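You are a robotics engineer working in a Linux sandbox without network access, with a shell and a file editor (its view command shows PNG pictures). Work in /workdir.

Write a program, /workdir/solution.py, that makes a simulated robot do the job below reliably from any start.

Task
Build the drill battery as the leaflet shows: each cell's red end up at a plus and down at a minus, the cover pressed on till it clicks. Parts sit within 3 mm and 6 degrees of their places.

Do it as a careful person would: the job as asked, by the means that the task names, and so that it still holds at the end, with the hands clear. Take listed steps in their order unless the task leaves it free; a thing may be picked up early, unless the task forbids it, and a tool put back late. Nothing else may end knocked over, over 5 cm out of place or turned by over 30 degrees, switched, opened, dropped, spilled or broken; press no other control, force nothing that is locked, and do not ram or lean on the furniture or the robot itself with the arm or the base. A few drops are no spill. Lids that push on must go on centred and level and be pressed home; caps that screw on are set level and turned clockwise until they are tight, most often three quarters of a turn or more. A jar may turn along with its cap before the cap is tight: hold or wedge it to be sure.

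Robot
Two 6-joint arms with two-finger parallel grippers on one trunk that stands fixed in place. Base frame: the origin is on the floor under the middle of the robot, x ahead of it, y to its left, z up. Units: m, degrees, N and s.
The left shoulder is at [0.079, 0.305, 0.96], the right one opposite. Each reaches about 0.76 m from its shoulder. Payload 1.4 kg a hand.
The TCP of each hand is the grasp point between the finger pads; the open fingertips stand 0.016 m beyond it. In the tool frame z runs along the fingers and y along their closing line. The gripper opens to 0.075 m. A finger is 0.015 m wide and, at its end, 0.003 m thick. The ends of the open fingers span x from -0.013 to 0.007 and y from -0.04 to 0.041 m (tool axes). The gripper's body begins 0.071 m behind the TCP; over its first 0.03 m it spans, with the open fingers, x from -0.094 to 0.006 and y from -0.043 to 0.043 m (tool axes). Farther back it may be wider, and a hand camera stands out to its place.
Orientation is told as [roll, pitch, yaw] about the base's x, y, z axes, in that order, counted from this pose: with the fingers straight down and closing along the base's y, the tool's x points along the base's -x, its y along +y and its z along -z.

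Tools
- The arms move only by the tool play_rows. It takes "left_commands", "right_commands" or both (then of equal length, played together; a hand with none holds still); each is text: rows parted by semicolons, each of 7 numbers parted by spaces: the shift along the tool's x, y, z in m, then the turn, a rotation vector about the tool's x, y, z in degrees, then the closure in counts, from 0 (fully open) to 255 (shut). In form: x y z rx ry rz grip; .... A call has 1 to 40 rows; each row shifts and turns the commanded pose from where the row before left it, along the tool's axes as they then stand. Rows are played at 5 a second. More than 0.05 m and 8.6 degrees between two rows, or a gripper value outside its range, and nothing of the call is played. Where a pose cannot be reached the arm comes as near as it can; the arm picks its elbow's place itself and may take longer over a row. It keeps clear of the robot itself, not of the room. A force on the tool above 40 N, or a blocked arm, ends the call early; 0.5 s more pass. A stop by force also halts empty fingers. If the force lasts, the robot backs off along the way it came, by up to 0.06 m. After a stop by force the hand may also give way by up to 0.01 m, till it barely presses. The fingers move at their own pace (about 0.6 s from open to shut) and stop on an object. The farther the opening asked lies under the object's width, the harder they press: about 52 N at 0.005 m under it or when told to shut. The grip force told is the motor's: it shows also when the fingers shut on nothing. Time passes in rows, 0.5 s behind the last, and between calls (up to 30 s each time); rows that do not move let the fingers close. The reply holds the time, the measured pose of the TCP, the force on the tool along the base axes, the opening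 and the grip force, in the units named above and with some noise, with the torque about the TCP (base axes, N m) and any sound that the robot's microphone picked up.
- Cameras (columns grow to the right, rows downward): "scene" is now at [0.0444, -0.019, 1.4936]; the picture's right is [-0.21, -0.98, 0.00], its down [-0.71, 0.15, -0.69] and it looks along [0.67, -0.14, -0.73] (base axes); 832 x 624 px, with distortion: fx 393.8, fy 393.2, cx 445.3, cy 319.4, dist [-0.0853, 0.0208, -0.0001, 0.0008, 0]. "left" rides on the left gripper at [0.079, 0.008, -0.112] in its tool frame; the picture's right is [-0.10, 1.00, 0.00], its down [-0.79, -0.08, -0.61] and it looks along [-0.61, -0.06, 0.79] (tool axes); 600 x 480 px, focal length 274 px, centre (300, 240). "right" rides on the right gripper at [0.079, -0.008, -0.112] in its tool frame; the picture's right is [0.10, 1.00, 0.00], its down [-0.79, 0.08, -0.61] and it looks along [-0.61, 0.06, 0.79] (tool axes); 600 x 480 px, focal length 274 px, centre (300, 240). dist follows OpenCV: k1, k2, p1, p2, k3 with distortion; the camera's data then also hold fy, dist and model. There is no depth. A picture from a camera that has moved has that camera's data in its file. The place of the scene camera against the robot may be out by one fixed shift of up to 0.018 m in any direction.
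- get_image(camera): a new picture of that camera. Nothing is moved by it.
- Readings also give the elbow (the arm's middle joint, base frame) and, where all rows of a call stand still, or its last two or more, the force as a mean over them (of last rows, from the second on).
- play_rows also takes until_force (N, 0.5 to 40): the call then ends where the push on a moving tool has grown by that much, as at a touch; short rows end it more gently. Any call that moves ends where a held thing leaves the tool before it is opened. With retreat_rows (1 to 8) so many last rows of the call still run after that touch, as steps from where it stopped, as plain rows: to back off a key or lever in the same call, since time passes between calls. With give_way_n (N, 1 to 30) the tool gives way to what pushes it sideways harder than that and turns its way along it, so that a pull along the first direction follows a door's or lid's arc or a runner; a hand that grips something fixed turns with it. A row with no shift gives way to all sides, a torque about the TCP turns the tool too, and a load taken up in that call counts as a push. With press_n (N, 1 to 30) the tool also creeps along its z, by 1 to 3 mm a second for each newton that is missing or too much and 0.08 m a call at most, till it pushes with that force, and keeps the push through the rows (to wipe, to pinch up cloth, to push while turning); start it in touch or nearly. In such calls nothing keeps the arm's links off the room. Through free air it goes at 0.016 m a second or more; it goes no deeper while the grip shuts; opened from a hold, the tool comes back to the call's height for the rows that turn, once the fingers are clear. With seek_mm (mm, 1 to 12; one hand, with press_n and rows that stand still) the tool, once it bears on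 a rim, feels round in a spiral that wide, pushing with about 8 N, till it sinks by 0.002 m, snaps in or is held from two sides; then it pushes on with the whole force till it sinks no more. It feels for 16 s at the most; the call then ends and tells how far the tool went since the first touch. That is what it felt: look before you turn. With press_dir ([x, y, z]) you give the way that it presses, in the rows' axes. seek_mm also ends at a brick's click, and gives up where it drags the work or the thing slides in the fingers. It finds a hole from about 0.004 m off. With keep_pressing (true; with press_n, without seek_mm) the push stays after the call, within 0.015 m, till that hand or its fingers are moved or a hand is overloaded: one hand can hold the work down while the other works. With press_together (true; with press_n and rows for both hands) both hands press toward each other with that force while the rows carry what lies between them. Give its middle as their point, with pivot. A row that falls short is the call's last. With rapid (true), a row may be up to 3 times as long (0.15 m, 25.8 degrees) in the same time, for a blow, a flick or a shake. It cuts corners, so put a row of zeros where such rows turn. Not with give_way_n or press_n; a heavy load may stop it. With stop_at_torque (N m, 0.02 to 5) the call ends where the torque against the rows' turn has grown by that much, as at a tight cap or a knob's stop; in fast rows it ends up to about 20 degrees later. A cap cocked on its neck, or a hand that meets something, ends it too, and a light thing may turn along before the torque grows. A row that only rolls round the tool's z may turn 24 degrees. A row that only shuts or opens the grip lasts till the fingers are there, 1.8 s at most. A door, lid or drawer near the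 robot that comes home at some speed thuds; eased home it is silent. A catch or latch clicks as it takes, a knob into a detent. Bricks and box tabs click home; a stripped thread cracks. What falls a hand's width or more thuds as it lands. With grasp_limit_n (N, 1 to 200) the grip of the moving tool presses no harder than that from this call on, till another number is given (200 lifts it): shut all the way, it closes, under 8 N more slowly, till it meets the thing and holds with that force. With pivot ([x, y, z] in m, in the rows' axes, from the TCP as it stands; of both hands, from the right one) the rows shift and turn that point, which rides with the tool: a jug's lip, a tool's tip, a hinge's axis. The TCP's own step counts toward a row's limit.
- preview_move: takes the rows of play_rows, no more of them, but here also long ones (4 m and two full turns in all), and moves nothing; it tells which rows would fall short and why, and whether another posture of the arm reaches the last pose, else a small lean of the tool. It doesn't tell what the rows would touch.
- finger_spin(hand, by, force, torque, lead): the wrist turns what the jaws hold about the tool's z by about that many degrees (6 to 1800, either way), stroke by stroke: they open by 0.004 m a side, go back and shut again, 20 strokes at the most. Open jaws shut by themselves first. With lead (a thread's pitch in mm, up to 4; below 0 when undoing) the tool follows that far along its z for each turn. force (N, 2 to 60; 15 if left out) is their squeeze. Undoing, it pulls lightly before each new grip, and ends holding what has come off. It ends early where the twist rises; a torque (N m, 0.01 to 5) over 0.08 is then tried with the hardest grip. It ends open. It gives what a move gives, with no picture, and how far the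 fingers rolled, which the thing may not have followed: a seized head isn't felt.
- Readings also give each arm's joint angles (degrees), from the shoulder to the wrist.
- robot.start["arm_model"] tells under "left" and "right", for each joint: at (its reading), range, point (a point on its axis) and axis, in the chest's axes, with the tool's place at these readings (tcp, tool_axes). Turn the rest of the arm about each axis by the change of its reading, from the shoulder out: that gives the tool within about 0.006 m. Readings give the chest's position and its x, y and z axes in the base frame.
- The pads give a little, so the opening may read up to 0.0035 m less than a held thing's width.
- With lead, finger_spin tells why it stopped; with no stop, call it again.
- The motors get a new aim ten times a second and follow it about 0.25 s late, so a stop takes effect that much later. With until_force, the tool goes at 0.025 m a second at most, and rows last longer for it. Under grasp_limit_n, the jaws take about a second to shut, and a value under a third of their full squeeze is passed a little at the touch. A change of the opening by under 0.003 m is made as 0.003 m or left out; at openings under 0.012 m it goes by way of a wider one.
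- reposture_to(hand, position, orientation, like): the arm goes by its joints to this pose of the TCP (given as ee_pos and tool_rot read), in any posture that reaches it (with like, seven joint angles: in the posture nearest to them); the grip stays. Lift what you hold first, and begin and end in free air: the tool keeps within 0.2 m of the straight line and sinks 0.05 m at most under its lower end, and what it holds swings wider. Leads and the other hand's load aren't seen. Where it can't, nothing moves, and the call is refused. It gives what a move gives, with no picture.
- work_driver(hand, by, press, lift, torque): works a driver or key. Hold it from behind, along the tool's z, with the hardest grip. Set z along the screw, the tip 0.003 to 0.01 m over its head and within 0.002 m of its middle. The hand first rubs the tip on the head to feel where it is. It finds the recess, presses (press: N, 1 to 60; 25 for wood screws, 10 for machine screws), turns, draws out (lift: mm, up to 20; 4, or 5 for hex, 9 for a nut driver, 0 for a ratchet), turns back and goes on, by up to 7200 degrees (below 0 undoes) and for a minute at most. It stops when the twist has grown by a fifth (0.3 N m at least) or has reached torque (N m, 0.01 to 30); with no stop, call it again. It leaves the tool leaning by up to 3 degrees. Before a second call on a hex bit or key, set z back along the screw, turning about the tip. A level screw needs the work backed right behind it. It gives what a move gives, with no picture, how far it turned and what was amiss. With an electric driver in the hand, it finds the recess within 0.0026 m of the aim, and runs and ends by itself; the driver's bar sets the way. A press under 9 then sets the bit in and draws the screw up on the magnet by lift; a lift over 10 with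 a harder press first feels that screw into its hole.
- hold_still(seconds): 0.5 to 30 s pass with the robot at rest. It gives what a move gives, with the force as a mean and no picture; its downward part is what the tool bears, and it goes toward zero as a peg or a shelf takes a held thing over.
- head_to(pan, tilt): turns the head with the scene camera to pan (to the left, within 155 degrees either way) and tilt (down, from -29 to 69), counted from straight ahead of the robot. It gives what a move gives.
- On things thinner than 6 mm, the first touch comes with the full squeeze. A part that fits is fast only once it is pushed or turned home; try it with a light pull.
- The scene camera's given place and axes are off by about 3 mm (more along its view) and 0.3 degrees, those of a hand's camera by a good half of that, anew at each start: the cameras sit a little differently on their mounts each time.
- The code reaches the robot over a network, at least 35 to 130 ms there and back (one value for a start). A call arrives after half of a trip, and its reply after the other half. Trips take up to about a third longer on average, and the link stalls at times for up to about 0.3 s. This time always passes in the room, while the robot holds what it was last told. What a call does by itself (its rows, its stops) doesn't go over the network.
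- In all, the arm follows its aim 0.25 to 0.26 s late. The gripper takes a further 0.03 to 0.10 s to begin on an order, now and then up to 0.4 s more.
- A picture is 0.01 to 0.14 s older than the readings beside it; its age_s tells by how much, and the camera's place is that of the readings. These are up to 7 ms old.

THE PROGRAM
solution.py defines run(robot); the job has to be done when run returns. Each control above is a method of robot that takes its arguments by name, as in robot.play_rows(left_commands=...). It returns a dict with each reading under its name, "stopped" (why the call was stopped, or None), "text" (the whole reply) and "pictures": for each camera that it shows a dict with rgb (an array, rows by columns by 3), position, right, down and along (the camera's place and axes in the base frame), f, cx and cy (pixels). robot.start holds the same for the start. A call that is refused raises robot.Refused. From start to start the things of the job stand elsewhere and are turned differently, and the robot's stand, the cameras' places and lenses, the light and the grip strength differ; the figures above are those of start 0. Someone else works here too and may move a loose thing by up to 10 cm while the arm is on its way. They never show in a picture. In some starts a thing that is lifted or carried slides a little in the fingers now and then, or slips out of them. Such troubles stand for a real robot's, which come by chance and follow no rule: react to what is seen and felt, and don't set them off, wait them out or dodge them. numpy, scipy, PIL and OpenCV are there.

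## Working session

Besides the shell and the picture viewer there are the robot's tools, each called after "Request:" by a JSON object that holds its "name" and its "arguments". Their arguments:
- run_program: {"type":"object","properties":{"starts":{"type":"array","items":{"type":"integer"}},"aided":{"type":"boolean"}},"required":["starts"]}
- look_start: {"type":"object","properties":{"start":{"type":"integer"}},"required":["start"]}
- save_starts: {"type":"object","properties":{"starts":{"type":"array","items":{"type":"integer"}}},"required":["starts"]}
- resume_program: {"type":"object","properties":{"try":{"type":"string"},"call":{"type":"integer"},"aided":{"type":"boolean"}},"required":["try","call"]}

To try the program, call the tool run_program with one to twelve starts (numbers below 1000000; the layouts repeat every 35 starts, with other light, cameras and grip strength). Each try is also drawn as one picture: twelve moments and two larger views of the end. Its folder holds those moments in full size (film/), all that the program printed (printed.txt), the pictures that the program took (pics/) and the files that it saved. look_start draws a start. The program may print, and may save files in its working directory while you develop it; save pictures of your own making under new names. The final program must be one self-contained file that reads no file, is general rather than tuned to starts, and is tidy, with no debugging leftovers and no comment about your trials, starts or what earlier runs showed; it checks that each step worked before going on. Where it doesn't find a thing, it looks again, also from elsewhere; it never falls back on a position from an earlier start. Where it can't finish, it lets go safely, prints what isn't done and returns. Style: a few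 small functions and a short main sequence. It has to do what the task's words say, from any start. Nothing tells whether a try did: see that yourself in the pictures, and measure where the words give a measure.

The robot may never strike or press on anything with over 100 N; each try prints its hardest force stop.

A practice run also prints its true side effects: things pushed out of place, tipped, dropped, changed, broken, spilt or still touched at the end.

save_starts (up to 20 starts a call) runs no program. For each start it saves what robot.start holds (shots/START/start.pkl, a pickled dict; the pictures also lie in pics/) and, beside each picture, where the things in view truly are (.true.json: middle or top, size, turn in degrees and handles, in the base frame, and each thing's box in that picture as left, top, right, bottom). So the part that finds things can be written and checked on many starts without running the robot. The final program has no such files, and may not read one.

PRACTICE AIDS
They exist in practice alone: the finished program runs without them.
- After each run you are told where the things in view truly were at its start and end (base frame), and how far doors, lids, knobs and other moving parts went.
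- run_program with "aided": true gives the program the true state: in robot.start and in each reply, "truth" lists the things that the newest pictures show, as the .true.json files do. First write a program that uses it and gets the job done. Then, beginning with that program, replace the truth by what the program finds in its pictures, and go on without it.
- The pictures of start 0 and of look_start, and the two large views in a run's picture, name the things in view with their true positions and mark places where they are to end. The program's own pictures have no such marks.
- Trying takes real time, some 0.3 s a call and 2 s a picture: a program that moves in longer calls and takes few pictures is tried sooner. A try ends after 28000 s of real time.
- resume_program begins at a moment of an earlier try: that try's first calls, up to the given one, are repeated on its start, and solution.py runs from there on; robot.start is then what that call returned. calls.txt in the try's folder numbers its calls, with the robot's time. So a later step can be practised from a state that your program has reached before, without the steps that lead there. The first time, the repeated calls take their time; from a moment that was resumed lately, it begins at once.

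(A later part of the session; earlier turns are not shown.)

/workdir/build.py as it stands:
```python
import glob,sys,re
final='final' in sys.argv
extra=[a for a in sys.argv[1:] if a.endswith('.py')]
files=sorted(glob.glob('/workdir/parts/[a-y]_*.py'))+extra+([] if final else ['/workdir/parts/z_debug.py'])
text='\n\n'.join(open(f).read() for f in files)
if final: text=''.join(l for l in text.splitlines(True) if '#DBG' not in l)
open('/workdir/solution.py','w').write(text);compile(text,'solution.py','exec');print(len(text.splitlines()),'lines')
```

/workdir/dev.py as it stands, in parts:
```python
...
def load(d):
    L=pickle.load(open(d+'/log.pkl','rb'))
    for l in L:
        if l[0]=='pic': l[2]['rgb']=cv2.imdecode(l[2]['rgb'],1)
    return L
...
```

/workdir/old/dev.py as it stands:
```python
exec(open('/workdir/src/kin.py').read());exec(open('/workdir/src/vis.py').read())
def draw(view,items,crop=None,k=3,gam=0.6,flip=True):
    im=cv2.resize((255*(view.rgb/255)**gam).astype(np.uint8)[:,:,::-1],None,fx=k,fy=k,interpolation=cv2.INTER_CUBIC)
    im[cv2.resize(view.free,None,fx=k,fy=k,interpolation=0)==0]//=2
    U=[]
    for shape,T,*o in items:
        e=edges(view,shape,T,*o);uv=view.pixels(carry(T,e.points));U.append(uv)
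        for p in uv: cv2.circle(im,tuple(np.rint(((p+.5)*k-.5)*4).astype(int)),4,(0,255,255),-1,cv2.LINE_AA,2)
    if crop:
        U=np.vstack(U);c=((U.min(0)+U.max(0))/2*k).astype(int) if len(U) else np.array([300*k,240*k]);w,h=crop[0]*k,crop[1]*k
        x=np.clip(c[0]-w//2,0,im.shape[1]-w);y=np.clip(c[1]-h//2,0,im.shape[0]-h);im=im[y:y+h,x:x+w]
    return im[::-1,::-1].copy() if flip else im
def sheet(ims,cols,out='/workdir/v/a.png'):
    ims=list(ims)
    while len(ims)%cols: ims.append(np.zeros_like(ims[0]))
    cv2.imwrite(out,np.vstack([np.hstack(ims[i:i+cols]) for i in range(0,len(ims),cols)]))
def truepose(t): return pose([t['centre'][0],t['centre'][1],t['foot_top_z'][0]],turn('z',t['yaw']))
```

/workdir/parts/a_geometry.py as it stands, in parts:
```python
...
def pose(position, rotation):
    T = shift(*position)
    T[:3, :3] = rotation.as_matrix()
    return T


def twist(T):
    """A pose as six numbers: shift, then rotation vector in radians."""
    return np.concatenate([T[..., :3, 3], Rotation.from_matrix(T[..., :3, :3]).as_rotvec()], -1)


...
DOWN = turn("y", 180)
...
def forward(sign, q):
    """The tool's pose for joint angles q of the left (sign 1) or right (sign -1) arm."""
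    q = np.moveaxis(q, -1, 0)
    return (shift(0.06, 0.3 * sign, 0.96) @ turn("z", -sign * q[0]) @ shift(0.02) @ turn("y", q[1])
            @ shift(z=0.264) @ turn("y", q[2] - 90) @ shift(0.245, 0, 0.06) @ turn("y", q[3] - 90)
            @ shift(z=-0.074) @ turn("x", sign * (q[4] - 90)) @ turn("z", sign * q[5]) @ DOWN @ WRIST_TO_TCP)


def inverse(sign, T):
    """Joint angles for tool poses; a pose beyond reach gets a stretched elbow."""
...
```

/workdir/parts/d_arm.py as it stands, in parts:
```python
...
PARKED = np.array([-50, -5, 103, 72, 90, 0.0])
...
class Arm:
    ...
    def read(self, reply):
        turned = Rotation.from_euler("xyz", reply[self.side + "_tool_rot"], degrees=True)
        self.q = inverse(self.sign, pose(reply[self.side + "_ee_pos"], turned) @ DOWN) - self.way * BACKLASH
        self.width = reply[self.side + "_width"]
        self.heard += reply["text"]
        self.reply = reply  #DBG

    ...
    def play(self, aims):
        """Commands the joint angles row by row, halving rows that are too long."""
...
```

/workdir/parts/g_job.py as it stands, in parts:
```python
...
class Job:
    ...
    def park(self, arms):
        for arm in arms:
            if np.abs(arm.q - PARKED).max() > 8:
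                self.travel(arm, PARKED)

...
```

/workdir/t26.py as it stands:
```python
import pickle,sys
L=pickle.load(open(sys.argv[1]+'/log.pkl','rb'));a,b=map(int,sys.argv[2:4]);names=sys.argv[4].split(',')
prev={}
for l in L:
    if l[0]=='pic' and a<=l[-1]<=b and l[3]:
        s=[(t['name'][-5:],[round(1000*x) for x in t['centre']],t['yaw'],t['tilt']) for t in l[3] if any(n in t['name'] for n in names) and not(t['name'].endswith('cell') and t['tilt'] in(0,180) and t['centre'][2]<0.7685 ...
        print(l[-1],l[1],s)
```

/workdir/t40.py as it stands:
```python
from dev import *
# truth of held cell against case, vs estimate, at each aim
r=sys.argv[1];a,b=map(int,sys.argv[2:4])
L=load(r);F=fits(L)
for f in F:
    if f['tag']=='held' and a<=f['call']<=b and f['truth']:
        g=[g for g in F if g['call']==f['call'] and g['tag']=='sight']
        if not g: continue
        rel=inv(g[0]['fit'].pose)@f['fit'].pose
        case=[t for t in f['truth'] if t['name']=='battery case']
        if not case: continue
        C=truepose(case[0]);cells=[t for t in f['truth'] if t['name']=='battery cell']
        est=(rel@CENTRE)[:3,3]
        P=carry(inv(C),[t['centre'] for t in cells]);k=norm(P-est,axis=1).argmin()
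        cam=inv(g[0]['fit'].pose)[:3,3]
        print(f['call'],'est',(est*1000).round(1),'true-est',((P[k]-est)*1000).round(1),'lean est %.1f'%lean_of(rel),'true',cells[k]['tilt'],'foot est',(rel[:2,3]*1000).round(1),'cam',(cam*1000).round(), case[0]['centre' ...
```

```bash
cd /workdir && cat > t50.py <<'E'
from dev import *
L=pickle.load(open(sys.argv[1]+'/log.pkl','rb'));a,b=map(int,sys.argv[2:4])
np.set_printoptions(precision=1,suppress=True,linewidth=220,sign=' ',floatmode='fixed')
for l in L:
    if a<=l[-1]<=b:
        if l[0]=='play': print(l[-1],'  q',l[2],'aim-q',l[3]-l[2],'F',l[4])
        if l[0]=='follow': print(l[-1],'  want',l[4]-l[3],'bias',l[2])
        if l[0]=='settle': print(l[-1],'miss',l[3])
E
python t50.py runs/020_start18 424 438; python t50.py runs/020_start3 296 308
```

```text
425   q [ 33.6  29.0  95.6  58.5  76.6 -88.6] aim-q [ 1.2  4.9 -7.6  1.2 -1.4 -0.9] F [-6.9, 4.3, 0.4]
425   want [ 88.2  37.4 -13.3 -11.7 -13.2 -84.7] bias [ 0.2  0.0 -0.6  0.4 -0.2 -0.0]
427   q [ 33.7  30.6  98.5  53.6  75.9 -88.4] aim-q [ 0.9  4.2 -6.5  0.5 -1.4  0.9] F [-5.1, 3.6, 0.0]
427   want [ 0.1  4.2 -2.0 -3.7 -0.8  0.2] bias [ 0.3  0.0 -0.6  0.5 -0.2 -0.0]
428 miss [ -1.7 -18.0  -0.6  -0.3   0.1  -0.0]
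429   q [ 33.4  30.0 100.8  49.7  75.6 -88.5] aim-q [ 0.8  1.2 -5.0  0.6 -1.2  0.4] F [7.9, -4.1, -1.9]
429   want [ 0.0  0.0 -1.0 -2.5 -0.2  0.0] bias [ 0.3  0.0 -0.6  0.5 -0.2 -0.0]
429 miss [ -2.2 -10.5  -1.8   1.1  -0.1   0.0]
430   q [ 33.3  26.0 104.7  46.7  75.2 -88.5] aim-q [ 0.6  1.4 -4.8  0.1 -1.3  0.3] F [6.7, -4.3, -0.9]
430   want [ 0.0 -1.1  0.0 -2.0 -0.4  0.0] bias [ 0.3  0.0 -0.6  0.5 -0.2 -0.0]
430 miss [ -1.2 -15.4   0.8   1.7  -0.3   0.0]
431   q [ 33.3  25.9 105.2  46.0  75.3 -88.5] aim-q [ 0.5  4.2 -5.2  0.9 -0.7  0.2] F [-0.5, -1.0, 2.3]
431   want [ 0.0  2.5 -3.0  0.0  0.0  0.0] bias [ 0.3  0.0 -0.6  0.5 -0.2 -0.0]
431 miss [ -1.3 -14.8   0.4   1.9  -0.3   0.0]
432   q [ 33.2  25.9 106.0  45.2  75.2 -88.4] aim-q [ 0.6  3.8 -5.4  0.9 -1.4  0.2] F [2.0, -2.0, 2.2]
432   want [ 0.0  2.2 -2.9  0.0 -0.1  0.0] bias [ 0.3  0.0 -0.6  0.5 -0.2 -0.0]
432 miss [ -1.6 -15.4  -0.3   2.1  -0.3   0.0]
433   q [ 33.3  25.9 106.0  45.1  75.2 -88.5] aim-q [ 0.5  3.3 -4.6  0.2 -1.5  0.3] F [3.0, -1.3, 1.4]
433   want [ 0.0  1.8 -3.0  0.0 -0.2  0.0] bias [ 0.3  0.0 -0.6  0.5 -0.2 -0.0]
433 miss [ -1.5 -14.8  -0.3   2.1  -0.3   0.0]
434   q [ 33.2  25.9 106.7  44.6  74.8 -88.5] aim-q [ 0.5  3.3 -5.2  0.7 -1.1  0.2] F [3.1, -2.7, 0.0]
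434   want [ 0.0  1.7 -2.9  0.0 -0.2  0.0] bias [ 0.3  0.0 -0.6  0.5 -0.2 -0.0]
434 miss [ -0.2 -16.2  -1.0   2.2  -0.5   0.0]
435   q [ 33.3  25.8 106.9  44.1  75.6 -88.4] aim-q [ 0.5  3.0 -4.9  0.7  0.3  0.2] F [3.5, -2.1, 0.5]
435   want [ 0.0  1.4 -3.0  0.0  0.2  0.0] bias [ 0.3  0.0 -0.6  0.5 -0.2 -0.0]
436 miss [ -0.8 -14.7  -1.1   2.5  -0.2   0.0]
437   q [ 33.2  25.8 107.0  44.0  75.5 -88.5] aim-q [ 0.6  2.7 -4.5  0.2  0.2  0.3] F [3.1, -3.4, 0.5]
437   want [ 0.0  1.2 -2.8  0.0  0.0  0.0] bias [ 0.3  0.0 -0.6  0.5 -0.2 -0.0]
437 miss [ -1.0 -14.9  -1.2   2.5  -0.2   0.0]
438   q [ 33.2  25.9 106.9  44.0  75.5 -88.5] aim-q [ 0.5  2.6 -4.4  0.2  0.1  0.3] F [2.9, -1.6, 0.4]
438   want [ 0.0  1.1 -2.8  0.0  0.0  0.0] bias [ 0.3  0.0 -0.6  0.5 -0.2 -0.0]
438 miss [ -1.0 -14.6  -1.2   2.5  -0.2   0.0]
296   q [  44.5   64.3   53.6   13.1  108.3    8.7] aim-q [ 2.0 -2.7 -1.1  2.3 -0.2  2.2] F [10.7, -9.3, -2.5]
296   want [ 1.8 -0.9  0.0  1.0  0.0  1.9] bias [ 0.2 -0.5 -0.1 -0.1 -0.0  0.1]
296 miss [ 3.5 17.2 -1.0  0.6 -0.3  0.1]
297   q [  45.6   64.3   53.7   13.1  110.7   10.5] aim-q [ 1.8 -1.2 -0.5  0.4  1.6  2.2] F [3.0, -2.9, 0.5]
297   want [ 2.1  0.0  0.0  0.0  3.0  3.0] bias [ 0.2 -0.5 -0.1 -0.1 -0.0  0.1]
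297 miss [ 1.7 10.8 -0.9  0.7 -0.6  0.2]
298   q [  44.9   64.3   53.6   13.1  107.7   10.3] aim-q [ 1.1 -3.0 -0.4  1.8 -1.1  0.6] F [2.6, -4.4, -1.7]
298   want [ 0.0 -0.6  0.0  0.6 -3.0  0.0] bias [ 0.2 -0.5 -0.1 -0.1 -0.0  0.1]
299 miss [ 1.8  4.5 -1.1  0.1 -0.4  0.1]
300   q [  44.4   64.1   53.8   12.9  105.1    7.8] aim-q [ 1.0 -2.8 -0.7  1.9 -0.3 -0.1] F [4.2, -5.1, -3.1]
300   want [ 0.0 -0.6  0.0  0.5 -1.9 -1.7] bias [ 0.2 -0.5 -0.1 -0.1 -0.0  0.1]
300 miss [ 2.1  5.0 -1.1  0.2 -0.1  0.0]
301   q [  43.7   64.1   53.6   13.0  102.8    5.4] aim-q [ 1.1 -3.1 -0.3  1.6 -0.8  0.2] F [1.9, -3.4, -1.7]
301   want [ 0.0 -0.6  0.0  0.6 -1.9 -1.3] bias [ 0.2 -0.5 -0.1 -0.1 -0.0  0.1]
301 miss [ 3.1  8.4 -1.2  0.3  0.1 -0.1]
302   q [ 43.0  64.0  53.6  13.0  99.8   2.6] aim-q [ 1.0 -3.1 -0.5  2.0 -1.1  0.4] F [2.2, -2.4, -2.6]
302   want [ 0.0 -0.7  0.0  0.8 -3.0 -1.6] bias [ 0.2 -0.5 -0.1 -0.1 -0.0  0.1]
302 miss [ 3.7  9.0 -1.2  0.4  0.3 -0.2]
303   q [ 42.2  63.9  53.8  12.8  96.8   2.0] aim-q [ 1.2 -3.0 -0.6  2.4 -0.7  0.4] F [4.8, -6.0, -2.7]
303   want [ 0.0 -0.7  0.0  1.0 -2.6  0.0] bias [ 0.2 -0.5 -0.1 -0.1 -0.0  0.1]
303 miss [ 4.6  8.8 -1.2 -0.3  0.4 -0.2]
304   q [ 41.5  63.8  53.9  12.8  94.4   1.5] aim-q [ 1.1 -3.0 -0.5  2.3 -1.3  0.3] F [7.0, -7.3, -3.0]
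304   want [ 0.0 -0.7  0.0  1.1 -2.6  0.0] bias [ 0.2 -0.5 -0.1 -0.1 -0.0  0.1]
304 miss [ 4.8  9.2 -1.1 -0.8  0.5 -0.3]
305   q [41.8 63.9 53.6 13.1 94.2 -2.2] aim-q [ 1.7 -3.1 -0.2  1.8 -0.2  0.1] F [2.8, -2.9, -4.2]
305   want [ 1.1 -0.6  0.0  0.8  0.0 -2.8] bias [ 0.2 -0.5 -0.1 -0.1 -0.0  0.1]
305 miss [ 4.6 10.5 -1.1  0.4  0.6 -0.4]
306   q [41.0 63.7 53.8 13.0 91.3 -2.8] aim-q [ 1.2 -3.0 -0.7  2.4 -1.2  0.3] F [-1.3, -0.4, -3.3]
306   want [ 0.0 -0.7  0.0  1.0 -3.0  0.0] bias [ 0.2 -0.5 -0.1 -0.1 -0.0  0.1]
307 miss [ 4.5 11.4 -1.1 -0.2  0.6 -0.5]
308   q [41.3 63.7 53.6 13.2 91.2 -4.9] aim-q [ 1.6 -3.0 -0.3  1.7 -0.3  0.3] F [5.9, -4.4, -2.9]
308   want [ 1.1 -0.5  0.0  0.7  0.0 -0.9] bias [ 0.2 -0.5 -0.1 -0.1 -0.0  0.1]
308 miss [ 3.9 10.5 -0.9  0.4  0.7 -0.5]
```

```bash
cd /workdir && awk -F'[][ ]' '$2>=262 && $2<=299' runs/020_start3/notes.txt | grep -v -E "rough|chart" | cut -c1-200; python t40.py runs/020_start3 270 300; python t50.py runs/020_start3 278 296; python t50.py runs/020_start18 322 342;  awk -F'[][ ]' '$2>=310 && $2<=340' runs/020_start18/notes.txt | grep -v -E "rough|chart" | cut -c1-200
```

```text
[262 423] held end up 0.52 [ 0.  -0.  -0.1 -1.1  0.1  0. ]
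[262 423] sight case 0.52 [-2.7  2.4 -1.5  1.1 -0.2  0.8]
[264 426] held end up 0.62 [-0.1 -0.4 -0.  -0.5  0.  -0. ]
[264 426] sight case 0.50 [-1.1  0.6  0.1 -0.   0.2 -0.5]
[264 426] aim [  1.   12.9 -11.9   0.4   0.8   0.8]
[272 434] held end up 0.64 [-0.1 -0.2  0.  -0.1 -0.  -0. ]
[272 434] sight case 0.54 [ 0.4 -0.9  0.6  0.   0.1 -0. ]
[272 434] aim [ -1.2   9.8  -7.6   0.7   2.6 -11.1]
[280 443] held end up 0.66 [-0.1  0.3 -0.   0.3  0.  -0. ]
[280 443] sight case 0.58 [ 4.  -0.5 -0.2 -0.1 -0.   0.5]
[280 443] aim [ -0.3   3.9  -5.7  -0.3   2.4 -26.6]
[289 455] edge 0.043 OK [  6.5  31.9  36.7  -0.6   0.3 -39.5] [-4.2, 3.0, -2.6]
[291 459] held end up 0.65 [-0.  -0.1 -0.2  0.3 -0.   0. ]
[291 459] sight case 0.53 [-5.1  1.1 -0.3 -0.  -0.  -0.7]
[291 459] aim [ 5.5 22.5 -8.8  1.6  0.2  1.2]
[299 468] held end up 0.62 [-0.1  0.3 -0.1  0.4 -0.1  0. ]
[299 468] sight case 0.54 [ 5.1  0.   0.3  0.  -0.   0.1]
[299 468] aim [ 0.8  3.9 -4.5  0.  -0.6  4.1]
272 est [ 8.7 -9.4 65.8] true-est [-0.4 -0.6 -0.8] lean est 2.2 true 4 foot est [ 8.8 -8.6] cam [ -0. 125. 107.] [0.538, -0.124, 0.771] 46.0
280 est [  3.4 -11.6  67.8] true-est [-0.8 -1.2 -0.8] lean est 1.9 true 4 foot est [  3.3 -10.9] cam [ 32. 120. 108.] [0.538, -0.124, 0.771] 46.0
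291 est [ 23.2 -11.4  47.7] true-est [-0.  -1.  -0.7] lean est 1.9 true 2 foot est [ 23.9 -11.3] cam [-15. 119.  84.] [0.538, -0.124, 0.771] 46.0
299 est [  4.4 -11.3  51.8] true-est [ 0.3 -2.3  0.2] lean est 1.0 true 1 foot est [  4.6 -11.6] cam [-39. 118.  86.] [0.537, -0.124, 0.771] 46.0
278   q [ 40.3  62.4  52.4  16.4  84.0 -11.0] aim-q [ 1.5 -2.9 -0.7  0.4 -0.4 -0.1] F [7.1, -5.9, -2.6]
278   want [ 1.0 -0.7  0.0  0.0  0.0 -2.8] bias [ 0.2 -0.5 -0.1 -0.1 -0.0  0.1]
278 miss [ 2.4  8.4 -1.6 -0.1  0.9 -0.8]
279   q [ 39.8  62.4  52.5  16.3  80.9 -13.0] aim-q [ 1.0 -3.0 -0.5  0.4 -1.1  0.2] F [3.7, -4.1, -3.1]
279   want [ 0.0 -0.6  0.0  0.0 -3.0 -1.0] bias [ 0.2 -0.5 -0.1 -0.1 -0.0  0.1]
280 miss [ 1.1  3.5 -1.4 -0.2  0.8 -0.9]
281   q [ 39.2  62.4  52.4  16.3  79.7 -13.7] aim-q [ 1.0 -2.9 -0.4  0.2 -1.0  0.5] F [4.7, -5.8, -3.1]
281   want [ 0.0 -0.5  0.0  0.0 -1.1  0.0] bias [ 0.2 -0.5 -0.1 -0.1 -0.0  0.1]
281 miss [ 1.8  7.2 -1.3 -0.3  0.8 -1.0]
282   q [ 38.4  62.5  52.2  16.4  76.5 -17.0] aim-q [ 1.2 -3.0 -0.3  0.2 -0.9  0.3] F [2.4, -3.2, -3.1]
282   want [ 0.0 -0.5  0.0  0.0 -3.0 -2.1] bias [ 0.2 -0.5 -0.1 -0.1 -0.0  0.1]
282 miss [ 3.1  9.8 -1.1 -0.2  0.6 -1.1]
283   q [ 37.6  62.4  52.5  16.2  73.5 -17.3] aim-q [ 1.2 -1.0 -0.8  0.5 -1.2  0.1] F [-7.9, 5.7, -0.9]
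283   want [ 0.0  0.0  0.0  0.0 -3.0  0.0] bias [ 0.2 -0.5 -0.1 -0.1 -0.0  0.1]
283 miss [ 2.0  9.1 -1.1 -1.0  0.5 -1.1]
284   q [ 37.8  62.3  52.5  16.5  73.4 -21.0] aim-q [ 1.7 -2.9 -0.4  1.3 -0.3  0.3] F [-0.4, 0.8, -4.2]
284   want [ 1.1 -0.5  0.0  0.3  0.0 -2.6] bias [ 0.2 -0.5 -0.1 -0.1 -0.0  0.1]
284 miss [ 3.1 10.7 -0.9  0.2  0.3 -1.2]
285   q [ 36.9  62.5  52.5  16.5  70.3 -21.7] aim-q [ 1.3 -1.2 -0.5  0.3 -1.0  0.5] F [-7.4, 4.5, -0.5]
285   want [ 0.0  0.0  0.0  0.0 -3.0  0.0] bias [ 0.2 -0.5 -0.1 -0.1 -0.0  0.1]
285 miss [ 2.4 11.6 -0.9 -0.5  0.2 -1.3]
286   q [ 37.2  62.4  52.8  16.2  70.4 -23.1] aim-q [ 1.6 -1.0 -0.7  0.6 -0.4  0.2] F [-6.3, 5.0, -0.3]
286   want [ 1.1  0.0  0.0  0.0  0.0 -0.4] bias [ 0.2 -0.5 -0.1 -0.1 -0.0  0.1]
286 miss [ 3.1 10.2 -0.9  0.0  0.0 -1.3]
287   q [ 36.3  62.6  52.4  16.5  67.2 -23.8] aim-q [ 1.3 -1.3 -0.1  0.1 -1.0  0.5] F [-10.3, 6.6, -0.5]
287   want [ 0.0  0.0  0.0  0.0 -3.0  0.0] bias [ 0.2 -0.5 -0.1 -0.1 -0.0  0.1]
288   q [ 35.2  64.7  51.8  16.4  67.2 -24.7] aim-q [ 1.5 -0.3  0.2  0.4 -0.4  0.7] F [-10.8, 7.3, 0.4]
288   want [ 0.0  0.4  0.0  0.0  0.0  0.0] bias [ 0.2 -0.5 -0.1 -0.1 -0.0  0.1]
289   q [ 34.5  64.7  49.7  18.3  67.2 -25.3] aim-q [ 1.1 -2.9  0.4  0.4 -0.4  0.4] F [-4.2, 3.0, -2.6]
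289   want [-0.0 -0.6 -0.4  1.0  0.0  0.0] bias [ 0.2 -0.5 -0.1 -0.1 -0.0  0.1]
290   q [  43.5   64.9   53.3   12.6  105.5    5.8] aim-q [ 2.2  0.5 -1.5  2.4  0.9  2.6] F [-12.9, 13.8, 2.3]
290   want [10.3 -0.6  3.3 -4.6 38.2 32.7] bias [ 0.2 -0.5 -0.1 -0.1 -0.0  0.1]
291 miss [ 7.5 23.8 -2.2  0.9 -0.2  0.0]
292   q [  43.7   65.0   53.0   12.9  106.3    6.5] aim-q [ 2.4 -3.6 -0.2  2.3 -0.5  2.6] F [8.9, -6.2, -3.4]
292   want [ 1.8 -1.1  0.0  1.5  0.0  2.2] bias [ 0.2 -0.5 -0.1 -0.1 -0.0  0.1]
292 miss [ 7.0 23.2 -2.0  0.9 -0.2  0.1]
293   q [  43.8   64.9   53.1   13.0  106.8    7.1] aim-q [ 2.5 -3.4 -0.6  2.5 -0.2  2.7] F [7.3, -5.2, -3.0]
293   want [ 1.8 -1.0  0.0  1.3  0.0  2.3] bias [ 0.2 -0.5 -0.1 -0.1 -0.0  0.1]
293 miss [ 6.7 23.4 -1.9  0.8 -0.2  0.1]
294   q [  43.9   65.0   52.9   13.1  107.3    7.6] aim-q [ 2.5 -3.5 -0.3  2.2 -0.2  2.5] F [8.7, -4.6, -3.5]
294   want [ 1.8 -1.0  0.0  1.2  0.0  2.1] bias [ 0.2 -0.5 -0.1 -0.1 -0.0  0.1]
294 miss [ 6.8 23.0 -1.9  0.8 -0.3  0.1]
295   q [  44.0   64.9   53.0   13.1  107.7    8.1] aim-q [ 2.5 -3.3 -0.6  2.4 -0.2  2.5] F [11.4, -7.9, -3.2]
295   want [ 1.8 -1.0  0.0  1.2  0.0  1.9] bias [ 0.2 -0.5 -0.1 -0.1 -0.0  0.1]
295 miss [ 6.2 22.8 -1.7  0.8 -0.3  0.1]
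296   q [  44.5   64.3   53.6   13.1  108.3    8.7] aim-q [ 2.0 -2.7 -1.1  2.3 -0.2  2.2] F [10.7, -9.3, -2.5]
296   want [ 1.8 -0.9  0.0  1.0  0.0  1.9] bias [ 0.2 -0.5 -0.1 -0.1 -0.0  0.1]
296 miss [ 3.5 17.2 -1.0  0.6 -0.3  0.1]
322 miss [ 0.9  9.1 -0.7  0.0 -0.2 -0.1]
323   q [ 34.3  29.2 100.9  38.1  90.7  -1.2] aim-q [ 2.1 -1.1  0.3 -0.4  0.0  0.6] F [-0.3, 0.7, 0.0]
323   want [ 1.3  0.0  0.0  0.0  0.0  0.0] bias [ 0.2 -0.6 -0.1  0.0 -0.2  0.2]
323 miss [ 1.0  9.0 -0.7  0.1 -0.2 -0.2]
324   q [ 34.3  29.2 100.9  38.1  90.6  -0.8] aim-q [ 2.0 -1.0  0.3 -0.4  0.1  1.9] F [1.1, 0.4, 0.3]
324   want [ 1.2  0.0  0.0  0.0  0.0  1.2] bias [ 0.2 -0.6 -0.1  0.0 -0.2  0.2]
324 miss [ 0.9  8.7 -0.7  0.0 -0.2 -0.1]
325   q [ 34.3  29.2 100.9  38.1  90.6  -1.0] aim-q [ 2.1 -1.0  0.3 -0.4  0.2  0.6] F [-0.2, 1.1, 1.4]
325   want [ 1.3  0.0  0.0  0.0  0.0  0.0] bias [ 0.2 -0.6 -0.1  0.0 -0.2  0.2]
325 miss [ 0.9  8.7 -0.7  0.0 -0.2 -0.1]
326   q [ 34.4  29.2 100.9  38.0  90.6  -1.0] aim-q [ 2.0 -1.1  0.3 -0.4  0.1  0.4] F [-1.2, 1.3, 0.2]
326   want [ 1.3  0.0  0.0  0.0  0.0  0.0] bias [ 0.2 -0.6 -0.1  0.0 -0.2  0.2]
326 miss [ 0.9  7.9 -0.7  0.0 -0.2 -0.1]
327   q [ 34.4  29.2 100.9  38.0  90.6  -1.1] aim-q [ 1.9 -1.0  0.3 -0.4  0.1  0.5] F [-1.3, 0.9, 0.3]
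327   want [ 1.1  0.0  0.0  0.0  0.0  0.0] bias [ 0.2 -0.6 -0.1  0.0 -0.2  0.2]
327 miss [ 0.9  7.8 -0.7  0.0 -0.2 -0.2]
328   q [ 34.4  29.2 100.9  38.0  90.6  -1.1] aim-q [ 2.0 -1.0  0.3 -0.4  0.1  0.5] F [-2.1, 1.0, 0.3]
328   want [ 1.1  0.0  0.0  0.0  0.0  0.0] bias [ 0.2 -0.6 -0.1  0.0 -0.2  0.2]
328 miss [ 0.9  8.1 -0.7  0.0 -0.2 -0.2]
329   q [ 34.4  29.2 100.9  38.0  90.6  -1.2] aim-q [ 1.9 -1.0  0.3 -0.4  0.1  0.5] F [-0.4, 1.3, 0.2]
329   want [ 1.2  0.0  0.0  0.0  0.0  0.0] bias [ 0.2 -0.6 -0.1  0.0 -0.2  0.2]
330   q [ 33.6  30.9 100.8  38.2  90.7  -1.1] aim-q [ 1.2 -0.1  0.4 -0.6 -0.0  0.4] F [-3.0, 0.4, 2.0]
330   want [ 0.0  0.6  0.0  0.0  0.0  0.0] bias [ 0.2 -0.6 -0.1  0.0 -0.2  0.2]
331   q [ 32.9  31.8 101.2  37.6  90.7  -1.1] aim-q [ 1.1  0.3  0.7 -1.0  0.1  0.4] F [-2.7, 0.4, 3.6]
331   want [-0.0  0.2  0.1 -0.3  0.0 -0.0] bias [ 0.2 -0.6 -0.1  0.0 -0.2  0.2]
332 miss [-6.1 16.8 -1.1  0.1  0.6 -0.1]
333   q [ 33.8  31.9 101.2  35.7  90.6  -0.3] aim-q [ 2.1 -2.9  0.3 -0.8  0.2  1.9] F [5.0, -1.8, -2.2]
333   want [ 2.2 -0.6  0.0 -1.4  0.0  1.6] bias [ 0.2 -0.6 -0.1  0.0 -0.2  0.2]
333 miss [ 2.8  9.0 -1.1 -0.0 -0.2 -0.1]
334   q [ 33.8  31.8 101.3  35.6  90.6  -0.5] aim-q [ 2.1 -2.8  0.2  1.9  0.2  0.7] F [5.8, -3.8, -2.2]
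334   want [ 1.3 -0.7  0.0  0.5  0.0  0.0] bias [ 0.2 -0.6 -0.1  0.0 -0.2  0.2]
334 miss [ 2.9  9.1 -1.1 -0.0 -0.2 -0.1]
335   q [ 33.8  31.8 101.3  35.7  90.6  -0.5] aim-q [ 2.1 -2.8  0.3  1.7  0.1  0.4] F [5.7, -2.8, -3.7]
335   want [ 1.3 -0.7  0.0  0.5  0.0  0.0] bias [ 0.2 -0.6 -0.1  0.0 -0.2  0.2]
335 miss [ 2.5  9.1 -1.1 -0.0 -0.2 -0.1]
336   q [ 33.8  31.6 101.4  35.7  90.6  -0.5] aim-q [ 2.1 -2.6  0.2  1.7  0.1  0.5] F [5.1, -2.8, -2.4]
336   want [ 1.3 -0.7  0.0  0.4  0.0  0.0] bias [ 0.2 -0.6 -0.1  0.0 -0.2  0.2]
336 miss [ 2.0  9.2 -0.8 -0.0 -0.1 -0.1]
337   q [ 33.9  31.7 101.2  36.0  90.6  -0.5] aim-q [ 2.1 -2.8  0.4  1.4  0.1  0.5] F [4.6, -3.4, -2.0]
337   want [ 1.3 -0.6  0.0  0.3  0.0  0.0] bias [ 0.2 -0.6 -0.1  0.0 -0.2  0.2]
337 miss [ 1.4  8.7 -0.8 -0.0 -0.1 -0.1]
338   q [ 33.9  31.6 101.3  36.1  90.6  -0.5] aim-q [ 2.0 -2.6  0.2  1.3  0.1  0.4] F [4.2, -2.3, -2.4]
338   want [ 1.2 -0.6  0.0  0.2  0.0  0.0] bias [ 0.2 -0.6 -0.1  0.0 -0.2  0.2]
338 miss [ 0.1  8.6 -0.8 -0.0  0.0 -0.1]
339   q [ 34.0  31.7 101.3  36.2  90.7  -0.5] aim-q [ 1.9 -2.7  0.3  0.4  0.0  0.4] F [1.8, -1.3, -1.9]
339   want [ 1.2 -0.6  0.0  0.0  0.0  0.0] bias [ 0.2 -0.6 -0.1  0.0 -0.2  0.2]
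340 miss [-0.4 10.1 -0.7  0.0  0.0 -0.1]
341   q [ 34.2  31.6 101.3  35.8  90.7  -0.4] aim-q [ 2.1 -2.6  0.3 -1.2  0.1  0.4] F [3.5, -1.5, -2.0]
341   want [ 1.4 -0.6  0.0 -0.2  0.0  0.0] bias [ 0.2 -0.6 -0.1  0.0 -0.2  0.2]
341 miss [ 1.1  8.8 -0.5  0.0 -0.1 -0.1]
342   q [ 34.2  31.6 101.3  35.8  90.6  -0.5] aim-q [ 2.1 -1.1  0.3 -0.4  0.2  0.6] F [0.4, 0.6, -0.4]
342   want [ 1.3  0.0  0.0  0.0  0.0  0.0] bias [ 0.2 -0.6 -0.1  0.0 -0.2  0.2]
342 miss [ 1.3  8.6 -0.6 -0.0 -0.1 -0.1]
[314 603] held d down 0.52 [ 0.1 -0.  -0.1  0.1 -0.1 -0. ]
[314 603] sight case 0.57 [ 0.6 -0.2 -0.3 -0.  -0.  -0.1]
[314 603] aim [-0.1  7.2 -2.2  0.3 -0.1  0.5]
[322 612] held d down 0.55 [ 0.1 -0.1 -0.1 -0.  -0.  -0. ]
[322 612] sight case 0.54 [-0.7  0.5  0.2  0.   0.   0.1]
[322 612] aim [-0.2  9.1 -2.8  0.1 -0.1 -4.2]
[331 623] edge 0.043 OK [-7.2 19.4 27.   0.3  1.6 -2.8] [-2.7, 0.4, 3.6]
[332 623] held d down 0.46 [ 0.1 -0.1  0.  -0.  -0.3 -0. ]
[332 623] sight case 0.53 [ 1.4 -2.   0.7 -0.   0.   0.1]
[332 623] aim [-8.1 16.8 -4.3  0.3  2.1 -3. ]
[340 632] held d down 0.50 [ 0.1 -0.   0.   0.  -0.1 -0. ]
[340 632] sight case 0.54 [-1.6  1.2 -0.6 -0.   0.  -0.3]
[340 632] aim [-1.7 10.1 -2.7  0.1  0.5 -3.2]
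```

```bash
cd /workdir && cat x_seek.py; cat > x_sync.py <<'E'
def run(robot):
    job=Job(robot);L,R=job.arms
    job.park(job.arms)
    print(robot.preview_move(left_commands="0 0 0 0 0 0 0")["text"])
    print(robot.preview_move(left_commands="0.5 0 -0.8 0 0 0 0")["text"])
    def ask(a):
        T=forward(a.sign,PARKED);return dict(position=T[:3,3].tolist(),orientation=Rotation.from_matrix((T@inv(DOWN))[:3,:3]).as_euler('xyz',degrees=True).tolist())
    print('before',L.q,L.aim,R.q,R.aim)
    r=robot.reposture_to(hand='left',**ask(L));print(r['text'],r['stopped']);L.read(r);R.read(r);print(L.q,R.q)
    L.aim=PARKED.copy()
    for k in range(2):
        for d in (8,-8):
            L.play(np.linspace(L.aim,PARKED+d,5)[1:].tolist()+[PARKED+d]);print(d,L.aim-L.q)
    for k in range(2):
        for d in (8,-8):
            R.play(np.linspace(R.aim,PARKED+d,5)[1:].tolist()+[PARKED+d]);print('R',d,R.aim-R.q)
    r=robot.play_rows(left_commands="0 0 -0.005 0 0 0 0;"*7+"0 0 0 0 0 0 0",until_force=0.5);print(r['stopped'])
    for d in (8,-8):
        R.play(np.linspace(R.aim,PARKED+d,5)[1:].tolist()+[PARKED+d]);print('R after stop',d,R.aim-R.q)
E
python build.py x_sync.py; awk -F'[][ ]' '$2>=347 && $2<=382' runs/020_start11/notes.txt | grep -v -E "rough|chart" | cut -c1-200; python t26.py runs/020_start11 345 385 case,board
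```

```text
def run(robot):
    def show(tag, r):
        t = robot.get_image(camera="left")["truth"]
        print(tag, r["left_ee_pos"], r["left_tool_rot"], r["left_contact_force"], r["stopped"], [l for l in r["text"].split("\n") if not l.startswith(("left_", "right_", "chest", "head"))])
        print("   ", [(x["name"][-4:], x["centre"], x["yaw"], x["tilt"]) for x in t if x["name"] == "battery case" or (x["name"] == "battery cell" and abs(x["centre"][0] - 0.51) < 0.015 and abs(x["centre"][1] + 0.148) < 0.015)])
    r = robot.hold_still(seconds=0.5)
    show("start", r)
    R = Rotation.from_euler("xyz", r["left_tool_rot"], degrees=True).as_matrix() @ DOWN[:3, :3]
    r = robot.play_rows(left_commands="0 0 0 0 0 0 255;0 0 0 0 0 0 255", press_n=8, seek_mm=4, press_dir=list(-R[2]))
    show("seek", r)
1463 lines
[347 609] sight cover 0.90 [-1.4 -0.9 -0.9  0.3  0.4 -0.9]
[347 609] SETBACK no link board is found
[349 611] travel left arch 0 gap 0.056 [-50.  -5. 103.  72.  90.   0.]
[350 614] travel right arch 0 gap 0.057 [-50.  -5. 103.  72.  90.   0.]
[353 620] survey 1 [('case', [543.0, 57.0]), ('cover', [408.0, -155.0]), ('eaflet', [689.0, -21.0]), ('mat', [559.0, -20.0]), (' block', [545.0, -315.0]), (' block', [544.0, 222.0])]
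[355 631] survey 1 [('case', [544.0, 58.0]), ('cover', [409.0, -153.0]), ('eaflet', [692.0, -19.0]), ('mat', [562.0, -19.0]), (' block', [547.0, -314.0]), (' block', [545.0, 223.0])]
[357 641] survey 1 [('case', [544.0, 57.0]), ('cover', [409.0, -155.0]), ('eaflet', [692.0, -19.0]), ('mat', [559.0, -19.0]), (' block', [546.0, -315.0]), (' block', [544.0, 222.0])]
[359 652] survey 1 [('case', [542.0, 58.0]), ('cover', [409.0, -153.0]), ('eaflet', [692.0, -18.0]), ('mat', [561.0, -21.0]), (' block', [546.0, -315.0]), (' block', [545.0, 222.0])]
[359 652] travel left arch 0 gap 0.062 [26. 47. 63. 51. 88. -2.]
[361 667] sight case 0.45 [ 0.8 -0.3 -1.3  0.3 -0.2 -0.4]
[361 667] wide 0.18813568791536286 0.2256277017063965 [-67.4 -19.5   0.3  -0.3   0.2   2.3]
[361 667] sight  board 0.00 [ 0.  0.  0.  0. -0.  0.]
[361 667] travel left arch 0 gap 0.014 [-50.  -5. 103.  72.  90.   0.]
[362 676] travel right arch 0 gap 0.060 [ 26.  27.  94.  55.  85. -51.]
[364 682] sight cover 0.78 [ 0.1 -2.3 -1.1 -1.5 -0.2 -0.8]
[364 682] SETBACK no link board is found
[366 684] travel left arch 0 gap 0.056 [-50.  -5. 103.  72.  90.   0.]
[367 687] travel right arch 0 gap 0.060 [-50.  -5. 103.  72.  90.   0.]
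[370 694] survey 1 [('case', [542.0, 58.0]), ('cover', [408.0, -155.0]), ('eaflet', [687.0, -18.0]), ('mat', [560.0, -21.0]), (' block', [546.0, -315.0]), (' block', [542.0, 222.0])]
[372 705] survey 1 [('case', [545.0, 59.0]), ('cover', [409.0, -154.0]), ('eaflet', [693.0, -16.0]), ('mat', [561.0, -20.0]), (' block', [548.0, -313.0]), (' block', [546.0, 224.0])]
[374 715] survey 1 [('case', [544.0, 59.0]), ('cover', [408.0, -153.0]), ('eaflet', [689.0, -19.0]), ('mat', [558.0, -21.0]), (' block', [548.0, -315.0]), (' block', [543.0, 222.0])]
[376 726] survey 1 [('case', [543.0, 60.0]), ('cover', [409.0, -153.0]), ('eaflet', [692.0, -18.0]), ('mat', [561.0, -21.0]), (' block', [546.0, -315.0]), (' block', [545.0, 222.0])]
[376 726] travel left arch 0 gap 0.062 [26. 47. 63. 51. 88. -2.]
[378 742] sight case 0.45 [ 0.8 -0.2 -1.5 -0.1 -0.1  0.7]
[378 742] wide 0.1773459287528016 0.2851121981170302 [-79.9 -31.5  -0.1   0.3   0.2 -21.3]
[378 742] sight  board 0.00 [-79.9 -31.5  -0.1   0.3   0.2 -21.3]
[378 742] travel left arch 0 gap 0.013 [-50.  -5. 103.  72.  90.   0.]
[379 751] travel right arch 0 gap 0.060 [18. 29. 91. 59. 89. 61.]
[381 756] sight cover 0.91 [-0.9  0.4 -0.1  0.8  0.5 -0.7]
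[381 756] SETBACK no link board is found
347 right [(' case', [540, 61, 771], 140.0, 0), ('board', [515, -72, 759], 171.0, 110)]
353 scene [(' case', [540, 61, 771], 140.0, 0), ('board', [515, -72, 759], 171.0, 110)]
355 scene [(' case', [540, 61, 771], 140.0, 0), ('board', [515, -72, 759], 171.0, 110)]
357 scene [(' case', [540, 61, 771], 140.0, 0), ('board', [515, -72, 759], 171.0, 110)]
359 scene [(' case', [540, 61, 771], 140.0, 0), ('board', [515, -72, 759], 171.0, 110)]
361 left [(' case', [540, 61, 771], 140.0, 0), ('board', [515, -72, 759], 171.0, 110)]
364 right [(' case', [540, 63, 771], 138.0, 0), ('board', [515, -72, 759], 171.0, 110)]
370 scene [(' case', [540, 63, 771], 138.0, 0), ('board', [515, -72, 759], 171.0, 110)]
372 scene [(' case', [540, 63, 771], 138.0, 0), ('board', [515, -72, 759], 171.0, 110)]
374 scene [(' case', [540, 63, 771], 138.0, 0), ('board', [515, -72, 759], 171.0, 110)]
376 scene [(' case', [540, 63, 771], 138.0, 0), ('board', [515, -72, 759], 171.0, 110)]
378 left [(' case', [540, 63, 771], 138.0, 0), ('board', [515, -72, 759], 171.0, 110)]
381 right [(' case', [541, 66, 771], 136.0, 0), ('board', [515, -72, 759], 171.0, 110)]
```

Request:
{"name": "run_program", "arguments": {"starts": [3], "aided": true}}

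```text
start 3: the program ran to its end; ended at 33 s after 16 calls; force stops 0; side effects: none; picture: runs/021_start3/film.png
truly, at the start (base frame, m): battery case middle [0.584, -0.016, 0.771], turned 111.0 degrees; battery cell middle [0.483, 0.317, 0.761], turned 49.0 degrees; battery cell middle [0.514, 0.195, 0.765], turned 91.0 degrees; battery cell middle [0.515, 0.14, 0.765], turned 91.0 degrees; battery cell middle [0.742, 0.233, 0.761], turned -146.0 degrees; battery cell middle [0.642, 0.124, 0.761], turned -64.0 degrees; battery cell middle [0.494, -0.282, 0.765], turned 81.0 degrees; battery cell middle [0.388, -0.301, 0.761], turned 80.0 degrees; battery cell middle [0.477, -0.391, 0.765], turned 81.0 degrees; battery cell middle [0.545, -0.346, 0.765], turned 81.0 degrees; link board middle [0.427, 0.064, 0.765], turned 80.0 degrees; battery cover middle [0.42, -0.153, 0.77], turned -95.0 degrees; cell block middle [0.515, -0.341, 0.748], turned -99.0 degrees; small grindstone middle [0.49, 0.675, 0.748], turned -90.0 degrees; hand crank middle [0.59, 0.611, 0.79], turned 90.0 degrees; cell block middle [0.544, 0.196, 0.748], turned -89.0 degrees
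truly, at the end (base frame, m): battery case middle [0.584, -0.016, 0.771], turned 111.0 degrees; battery cell middle [0.483, 0.317, 0.761], turned 49.0 degrees; battery cell middle [0.514, 0.195, 0.765], turned 91.0 degrees; battery cell middle [0.515, 0.14, 0.765], turned 91.0 degrees; battery cell middle [0.742, 0.233, 0.761], turned -146.0 degrees; battery cell middle [0.642, 0.124, 0.761], turned -64.0 degrees; battery cell middle [0.494, -0.282, 0.765], turned 81.0 degrees; battery cell middle [0.388, -0.301, 0.761], turned 80.0 degrees; battery cell middle [0.477, -0.391, 0.765], turned 81.0 degrees; battery cell middle [0.554, -0.292, 0.765], turned 81.0 degrees; battery cell middle [0.545, -0.346, 0.765], turned 81.0 degrees; link board middle [0.427, 0.064, 0.765], turned 80.0 degrees; battery cover middle [0.42, -0.153, 0.77], turned -95.0 degrees; punch box middle [0.33, -0.64, 0.748], turned -4.0 degrees; brown mailer left inner wall middle [0.348, -0.742, 0.741], turned to -0.0 degrees (shut 90.0, open 0.0); brown mailer left wall top middle [0.348, -0.774, 0.741], turned to -0.0 degrees (shut 90.0, open 0.0)
truly, parts that move: brown mailer left front ear turns from 90 (shut) to 0 (open) degrees: -0 at the start, -0 to -0 on the way, -0 at the end; brown mailer left inner wall turns from 90 (shut) to 0 (open) degrees: -0 at the start, -0 to -0 on the way, -0 at the end; brown mailer left wall top turns from 90 (shut) to 0 (open) degrees: -0 at the start, -0 to -0 on the way, -0 at the end
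every row is in reach
left hand would fall short: row 1 (row 1: joint 4 at its end (1 is at the shoulder); short by 0.855 m and 0.0 degrees; no clear posture reaches the last pose from here)
before [-50.    -4.7  102.18  72.32  89.7   -0.14] [-50.58  -6.32 103.85  70.57  88.9    0.93] [-50.22  -5.1  102.9   71.9   91.24  -0.2 ] [-50.58  -6.32 103.85  70.57  91.1   -0.93]
clock: 9.2
left_ee_pos: [0.22, 0.4896, 1.0061]
left_tool_rot: [-0.2, -10.2, 50.0]
left_contact_force: [0.7, 1.3, 0.5]
left_wrist_torque: [-0.03, -0.02, -0.05]
left_width: 0.075
left_finger_force: 0.1
left_joint angles: [-50.0, -4.8, 0.0, 102.3, 72.2, 89.7, 0.0]
left_elbow: [0.059, 0.298, 1.2231]
right_ee_pos: [0.2142, -0.493, 1.005]
right_tool_rot: [-1.4, -10.4, -50.1]
right_contact_force: [5.2, -2.6, 3.8]
right_wrist_torque: [0.05, 0.08, -0.11]
right_width: 0.075
right_finger_force: 0.0
right_joint angles: [-50.4, -5.2, 0.0, 103.0, 71.8, 91.3, -0.3]
right_elbow: [0.0569, -0.2972, 1.223]
chest position: [0.0, 0.0001, 0.96]
chest axes: [[1.0, 0.0, 0.0], [0.0, 1.0, 0.0], [0.0, 0.0, 1.0]]
head pan, tilt: [-0.4, 56.8] None
[-49.82  -4.68 102.28  72.3   89.91  -0.06] [-50.26  -5.13 102.95  71.87  91.23  -0.23]
8 [0.35 0.7  1.15 1.02 0.87 1.14]
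-8 [-0.76 -0.3  -1.92 -1.23 -1.35 -1.3 ]
8 [-0.07  0.94  0.75  1.31  0.59  0.92]
-8 [-0.12 -0.63 -1.98 -1.03 -0.89 -0.64]
R 8 [0.68 0.74 0.7  1.39 1.14 1.32]
R -8 [-0.44 -1.23 -0.76 -1.48 -1.06 -1.01]
R 8 [0.5  0.19 1.17 1.48 1.24 1.34]
R -8 [-0.52 -0.81 -1.37 -1.04 -0.72 -1.  ]
stopped in row 2 (left hand): the force on the tool changed by as much as was asked; the commanded pose now lies on the row's line, as far along as the tool got
R after stop 8 [-0.08  0.1  -1.05  0.39  2.17 -0.02]
R after stop -8 [-0.65 -1.35 -2.81 -1.85 -1.56 -1.71]
```

```bash
cd /workdir && cat > x_sync.py <<'E'
def run(robot):
    def q_of(r,side):
        return inverse(1 if side=='left' else -1, pose(r[side+"_ee_pos"], Rotation.from_euler("xyz", r[side+"_tool_rot"], degrees=True)) @ DOWN)
    r=robot.hold_still(seconds=0.5)
    print('before',q_of(r,'left'),q_of(r,'right'))
    R = Rotation.from_euler("xyz", r["left_tool_rot"], degrees=True).as_matrix() @ DOWN[:3, :3]
    r = robot.play_rows(left_commands="0 0 0 0 0 0 255;0 0 0 0 0 0 255", press_n=8, seek_mm=4, press_dir=list(-R[2]))
    print(r['stopped'],r['text'][-300:],r['left_contact_force'])
    aims={s:q_of(r,s) for s in ('left','right')};print(aims)
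    r=robot.hold_still(seconds=1);print(q_of(r,'left'),r['left_contact_force'])
    def to(side,q):
        sign=1 if side=='left' else -1
        P=forward(sign,np.linspace(aims[side],q,9));st=twist(inv(P[:-1])@P[1:])*np.repeat([1,180/np.pi],3);g=' 255' if side=='left' else ' 0'
        r=robot.play_rows(**{side+'_commands':';'.join([' '.join('%.6f'%v for v in s)+g for s in st]+['0 0 0 0 0 0'+g])});aims[side]=q
        return q-q_of(r,side)
    for side,mid in (('left',aims['left']+[0,-25,15,0,10,0]),('right',PARKED)):
        to(side,mid)
        E=[to(side,mid+d) for d in (5,-5,5,-5,5,-5,5,-5)]
        print(side,np.mean(E,0),np.std(E,0))
        T=forward(1 if side=='left' else -1,mid)
        t=robot.reposture_to(hand=side,position=T[:3,3].tolist(),orientation=Rotation.from_matrix((T@inv(DOWN))[:3,:3]).as_euler('xyz',degrees=True).tolist());aims[side]=mid
        E=[to(side,mid+d) for d in (5,-5,5,-5,5,-5,5,-5)]
        print(side,'anchored',np.mean(E,0),np.std(E,0))
E
python build.py x_sync.py; python t50.py runs/020_start11 326 329
```

```text
1467 lines
326   q [ 19.0  72.6  28.4  62.8  35.4 -66.2] aim-q [-0.1  0.3  2.4 -1.7  0.5  0.6] F [2.3, -0.6, 2.1]
326   want [ 0.0  0.0  1.6 -0.7  0.0  0.0] bias [ 0.0 -0.3 -0.1  0.3  0.2  0.3]
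327   q [ 19.0  73.9  27.8  63.0  35.3 -66.2] aim-q [-0.2  1.9  0.7 -0.3  0.5  0.5] F [-14.9, 4.5, 1.8]
327   want [ 0.0  1.5  0.0  0.0  0.0  0.0] bias [ 0.0 -0.3 -0.1  0.3  0.2  0.3]
328   q [ 19.0  74.4  27.2  62.2  35.3 -66.3] aim-q [-0.2 -0.2  4.6 -3.2  0.6  0.7] F [-0.1, 0.2, 2.5]
328   want [ 0.0 -0.0  3.0 -2.9 -0.0  0.0] bias [ 0.0 -0.3 -0.1  0.3  0.2  0.3]
329   q [ 18.3  66.5  47.7  42.4  30.3 -65.1] aim-q [  0.5   7.6 -15.9  16.6   5.6  -0.5] F [-14.4, 3.2, 9.2]
```

Request:
{"name": "resume_program", "arguments": {"try": "020_start11", "call": 328, "aided": true}}

```text
start 11: the program ran to its end; ended at 609 s after 39 calls; force stops 0; side effects: bp board is still touched; picture: runs/022_start11/film.png
truly, at the start (base frame, m): battery case middle [0.573, -0.105, 0.771], turned -177.0 degrees; battery cell middle [0.592, 0.346, 0.761], turned -119.0 degrees; battery cell middle [0.514, 0.225, 0.765], turned 88.0 degrees; battery cell middle [0.513, 0.171, 0.765], turned 88.0 degrees; battery cell middle [0.576, 0.278, 0.765], turned 88.0 degrees; battery cell middle [0.652, 0.175, 0.761], turned 76.0 degrees; battery cell middle [0.529, -0.247, 0.765], turned 77.0 degrees; battery cell middle [0.516, -0.3, 0.765], turned 77.0 degrees; battery cell middle [0.504, -0.354, 0.765], turned 77.0 degrees; battery cell middle [0.587, -0.26, 0.765], turned 77.0 degrees; battery cell middle [0.696, -0.29, 0.761], turned -51.0 degrees; link board middle [0.427, 0.22, 0.765], turned -95.0 degrees; battery cover middle [0.406, -0.147, 0.77], turned 99.0 degrees; cell block middle [0.546, -0.307, 0.748], turned -103.0 degrees; cell block middle [0.544, 0.225, 0.748], turned -92.0 degrees; hand crank middle [0.59, 0.661, 0.79], turned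 90.0 degrees
truly, at the end (base frame, m): battery case middle [0.528, 0.011, 0.771], turned 175.0 degrees; battery cell middle [0.503, 0.0, 0.768], turned -128.0 degrees; battery cell middle [0.528, -0.002, 0.768], turned 100.0 degrees; battery cell middle [0.478, 0.003, 0.768], turned 84.0 degrees; battery cell middle [0.552, -0.004, 0.768], turned 66.0 degrees; battery cell middle [0.579, 0.019, 0.768], turned 39.0 degrees; battery cell middle [0.505, 0.025, 0.768], turned 118.0 degrees; battery cell middle [0.529, 0.023, 0.768], turned 122.0 degrees; battery cell middle [0.554, 0.022, 0.768], turned 148.0 degrees; battery cell middle [0.577, -0.006, 0.768], turned 107.0 degrees; battery cell middle [0.48, 0.027, 0.768], turned -24.0 degrees; link board middle [0.578, 0.051, 1.017], turned 179.0 degrees; battery cover middle [0.406, -0.147, 0.77], turned 99.0 degrees; leaflet middle [0.784, -0.015, 0.873], turned -90.0 degrees; punch box middle [0.33, -0.59, 0.748], turned -4.0 degrees; cell block middle [0.543, 0.224, 0.748], turned -93.0 degrees
truly, parts that move: brown mailer left lid wing turns from 90 (shut) to 0 (open) degrees: 0 at the start, 0 to 0 on the way, 0 at the end
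before [ 18.85  74.07  27.94  61.65  35.41 -66.12] [-50.    -5.7  103.77  72.22  89.83   0.2 ]
None w: [0.056, -0.2951, 1.2229]
left joints allow a turn about the tool's z of: [50.0, -20.0]
the left tool went since the first touch: [-0.0008, -0.0014, -0.0006]
chest position: [-0.0002, 0.0001, 0.96]
chest axes: [[1.0, 0.0, 0.0002], [0.0, 1.0, 0.0], [-0.0002, 0.0, 1.0]]
head pan, tilt: [-14.9, 52.1] [-8.8, 1.9, 10.6]
{'left': array([ 18.28,  67.9 ,  44.92,  44.29,  30.35, -65.77]), 'right': array([-50.07,  -5.73, 103.83,  72.3 ,  89.72,   0.13])}
[ 18.28  68.07  44.56  44.62  30.32 -65.94] [-7.7, 1.9, 9.7]
left [-2.28 -7.    2.69 -4.45 -5.96  0.68] [1.14 2.5  1.64 3.38 2.08 0.73]
left anchored [-0.01 -0.59  0.08 -0.45 -0.26 -0.08] [0.3  1.93 0.55 1.44 1.23 0.9 ]
right [ 0.11  0.64 -0.55 -0.76  0.59  0.65] [0.31 1.18 0.76 1.43 0.85 0.83]
right anchored [-0.04 -0.07 -0.21 -0.01 -0.04 -0.02] [0.51 0.96 1.03 1.23 1.11 0.93]
```

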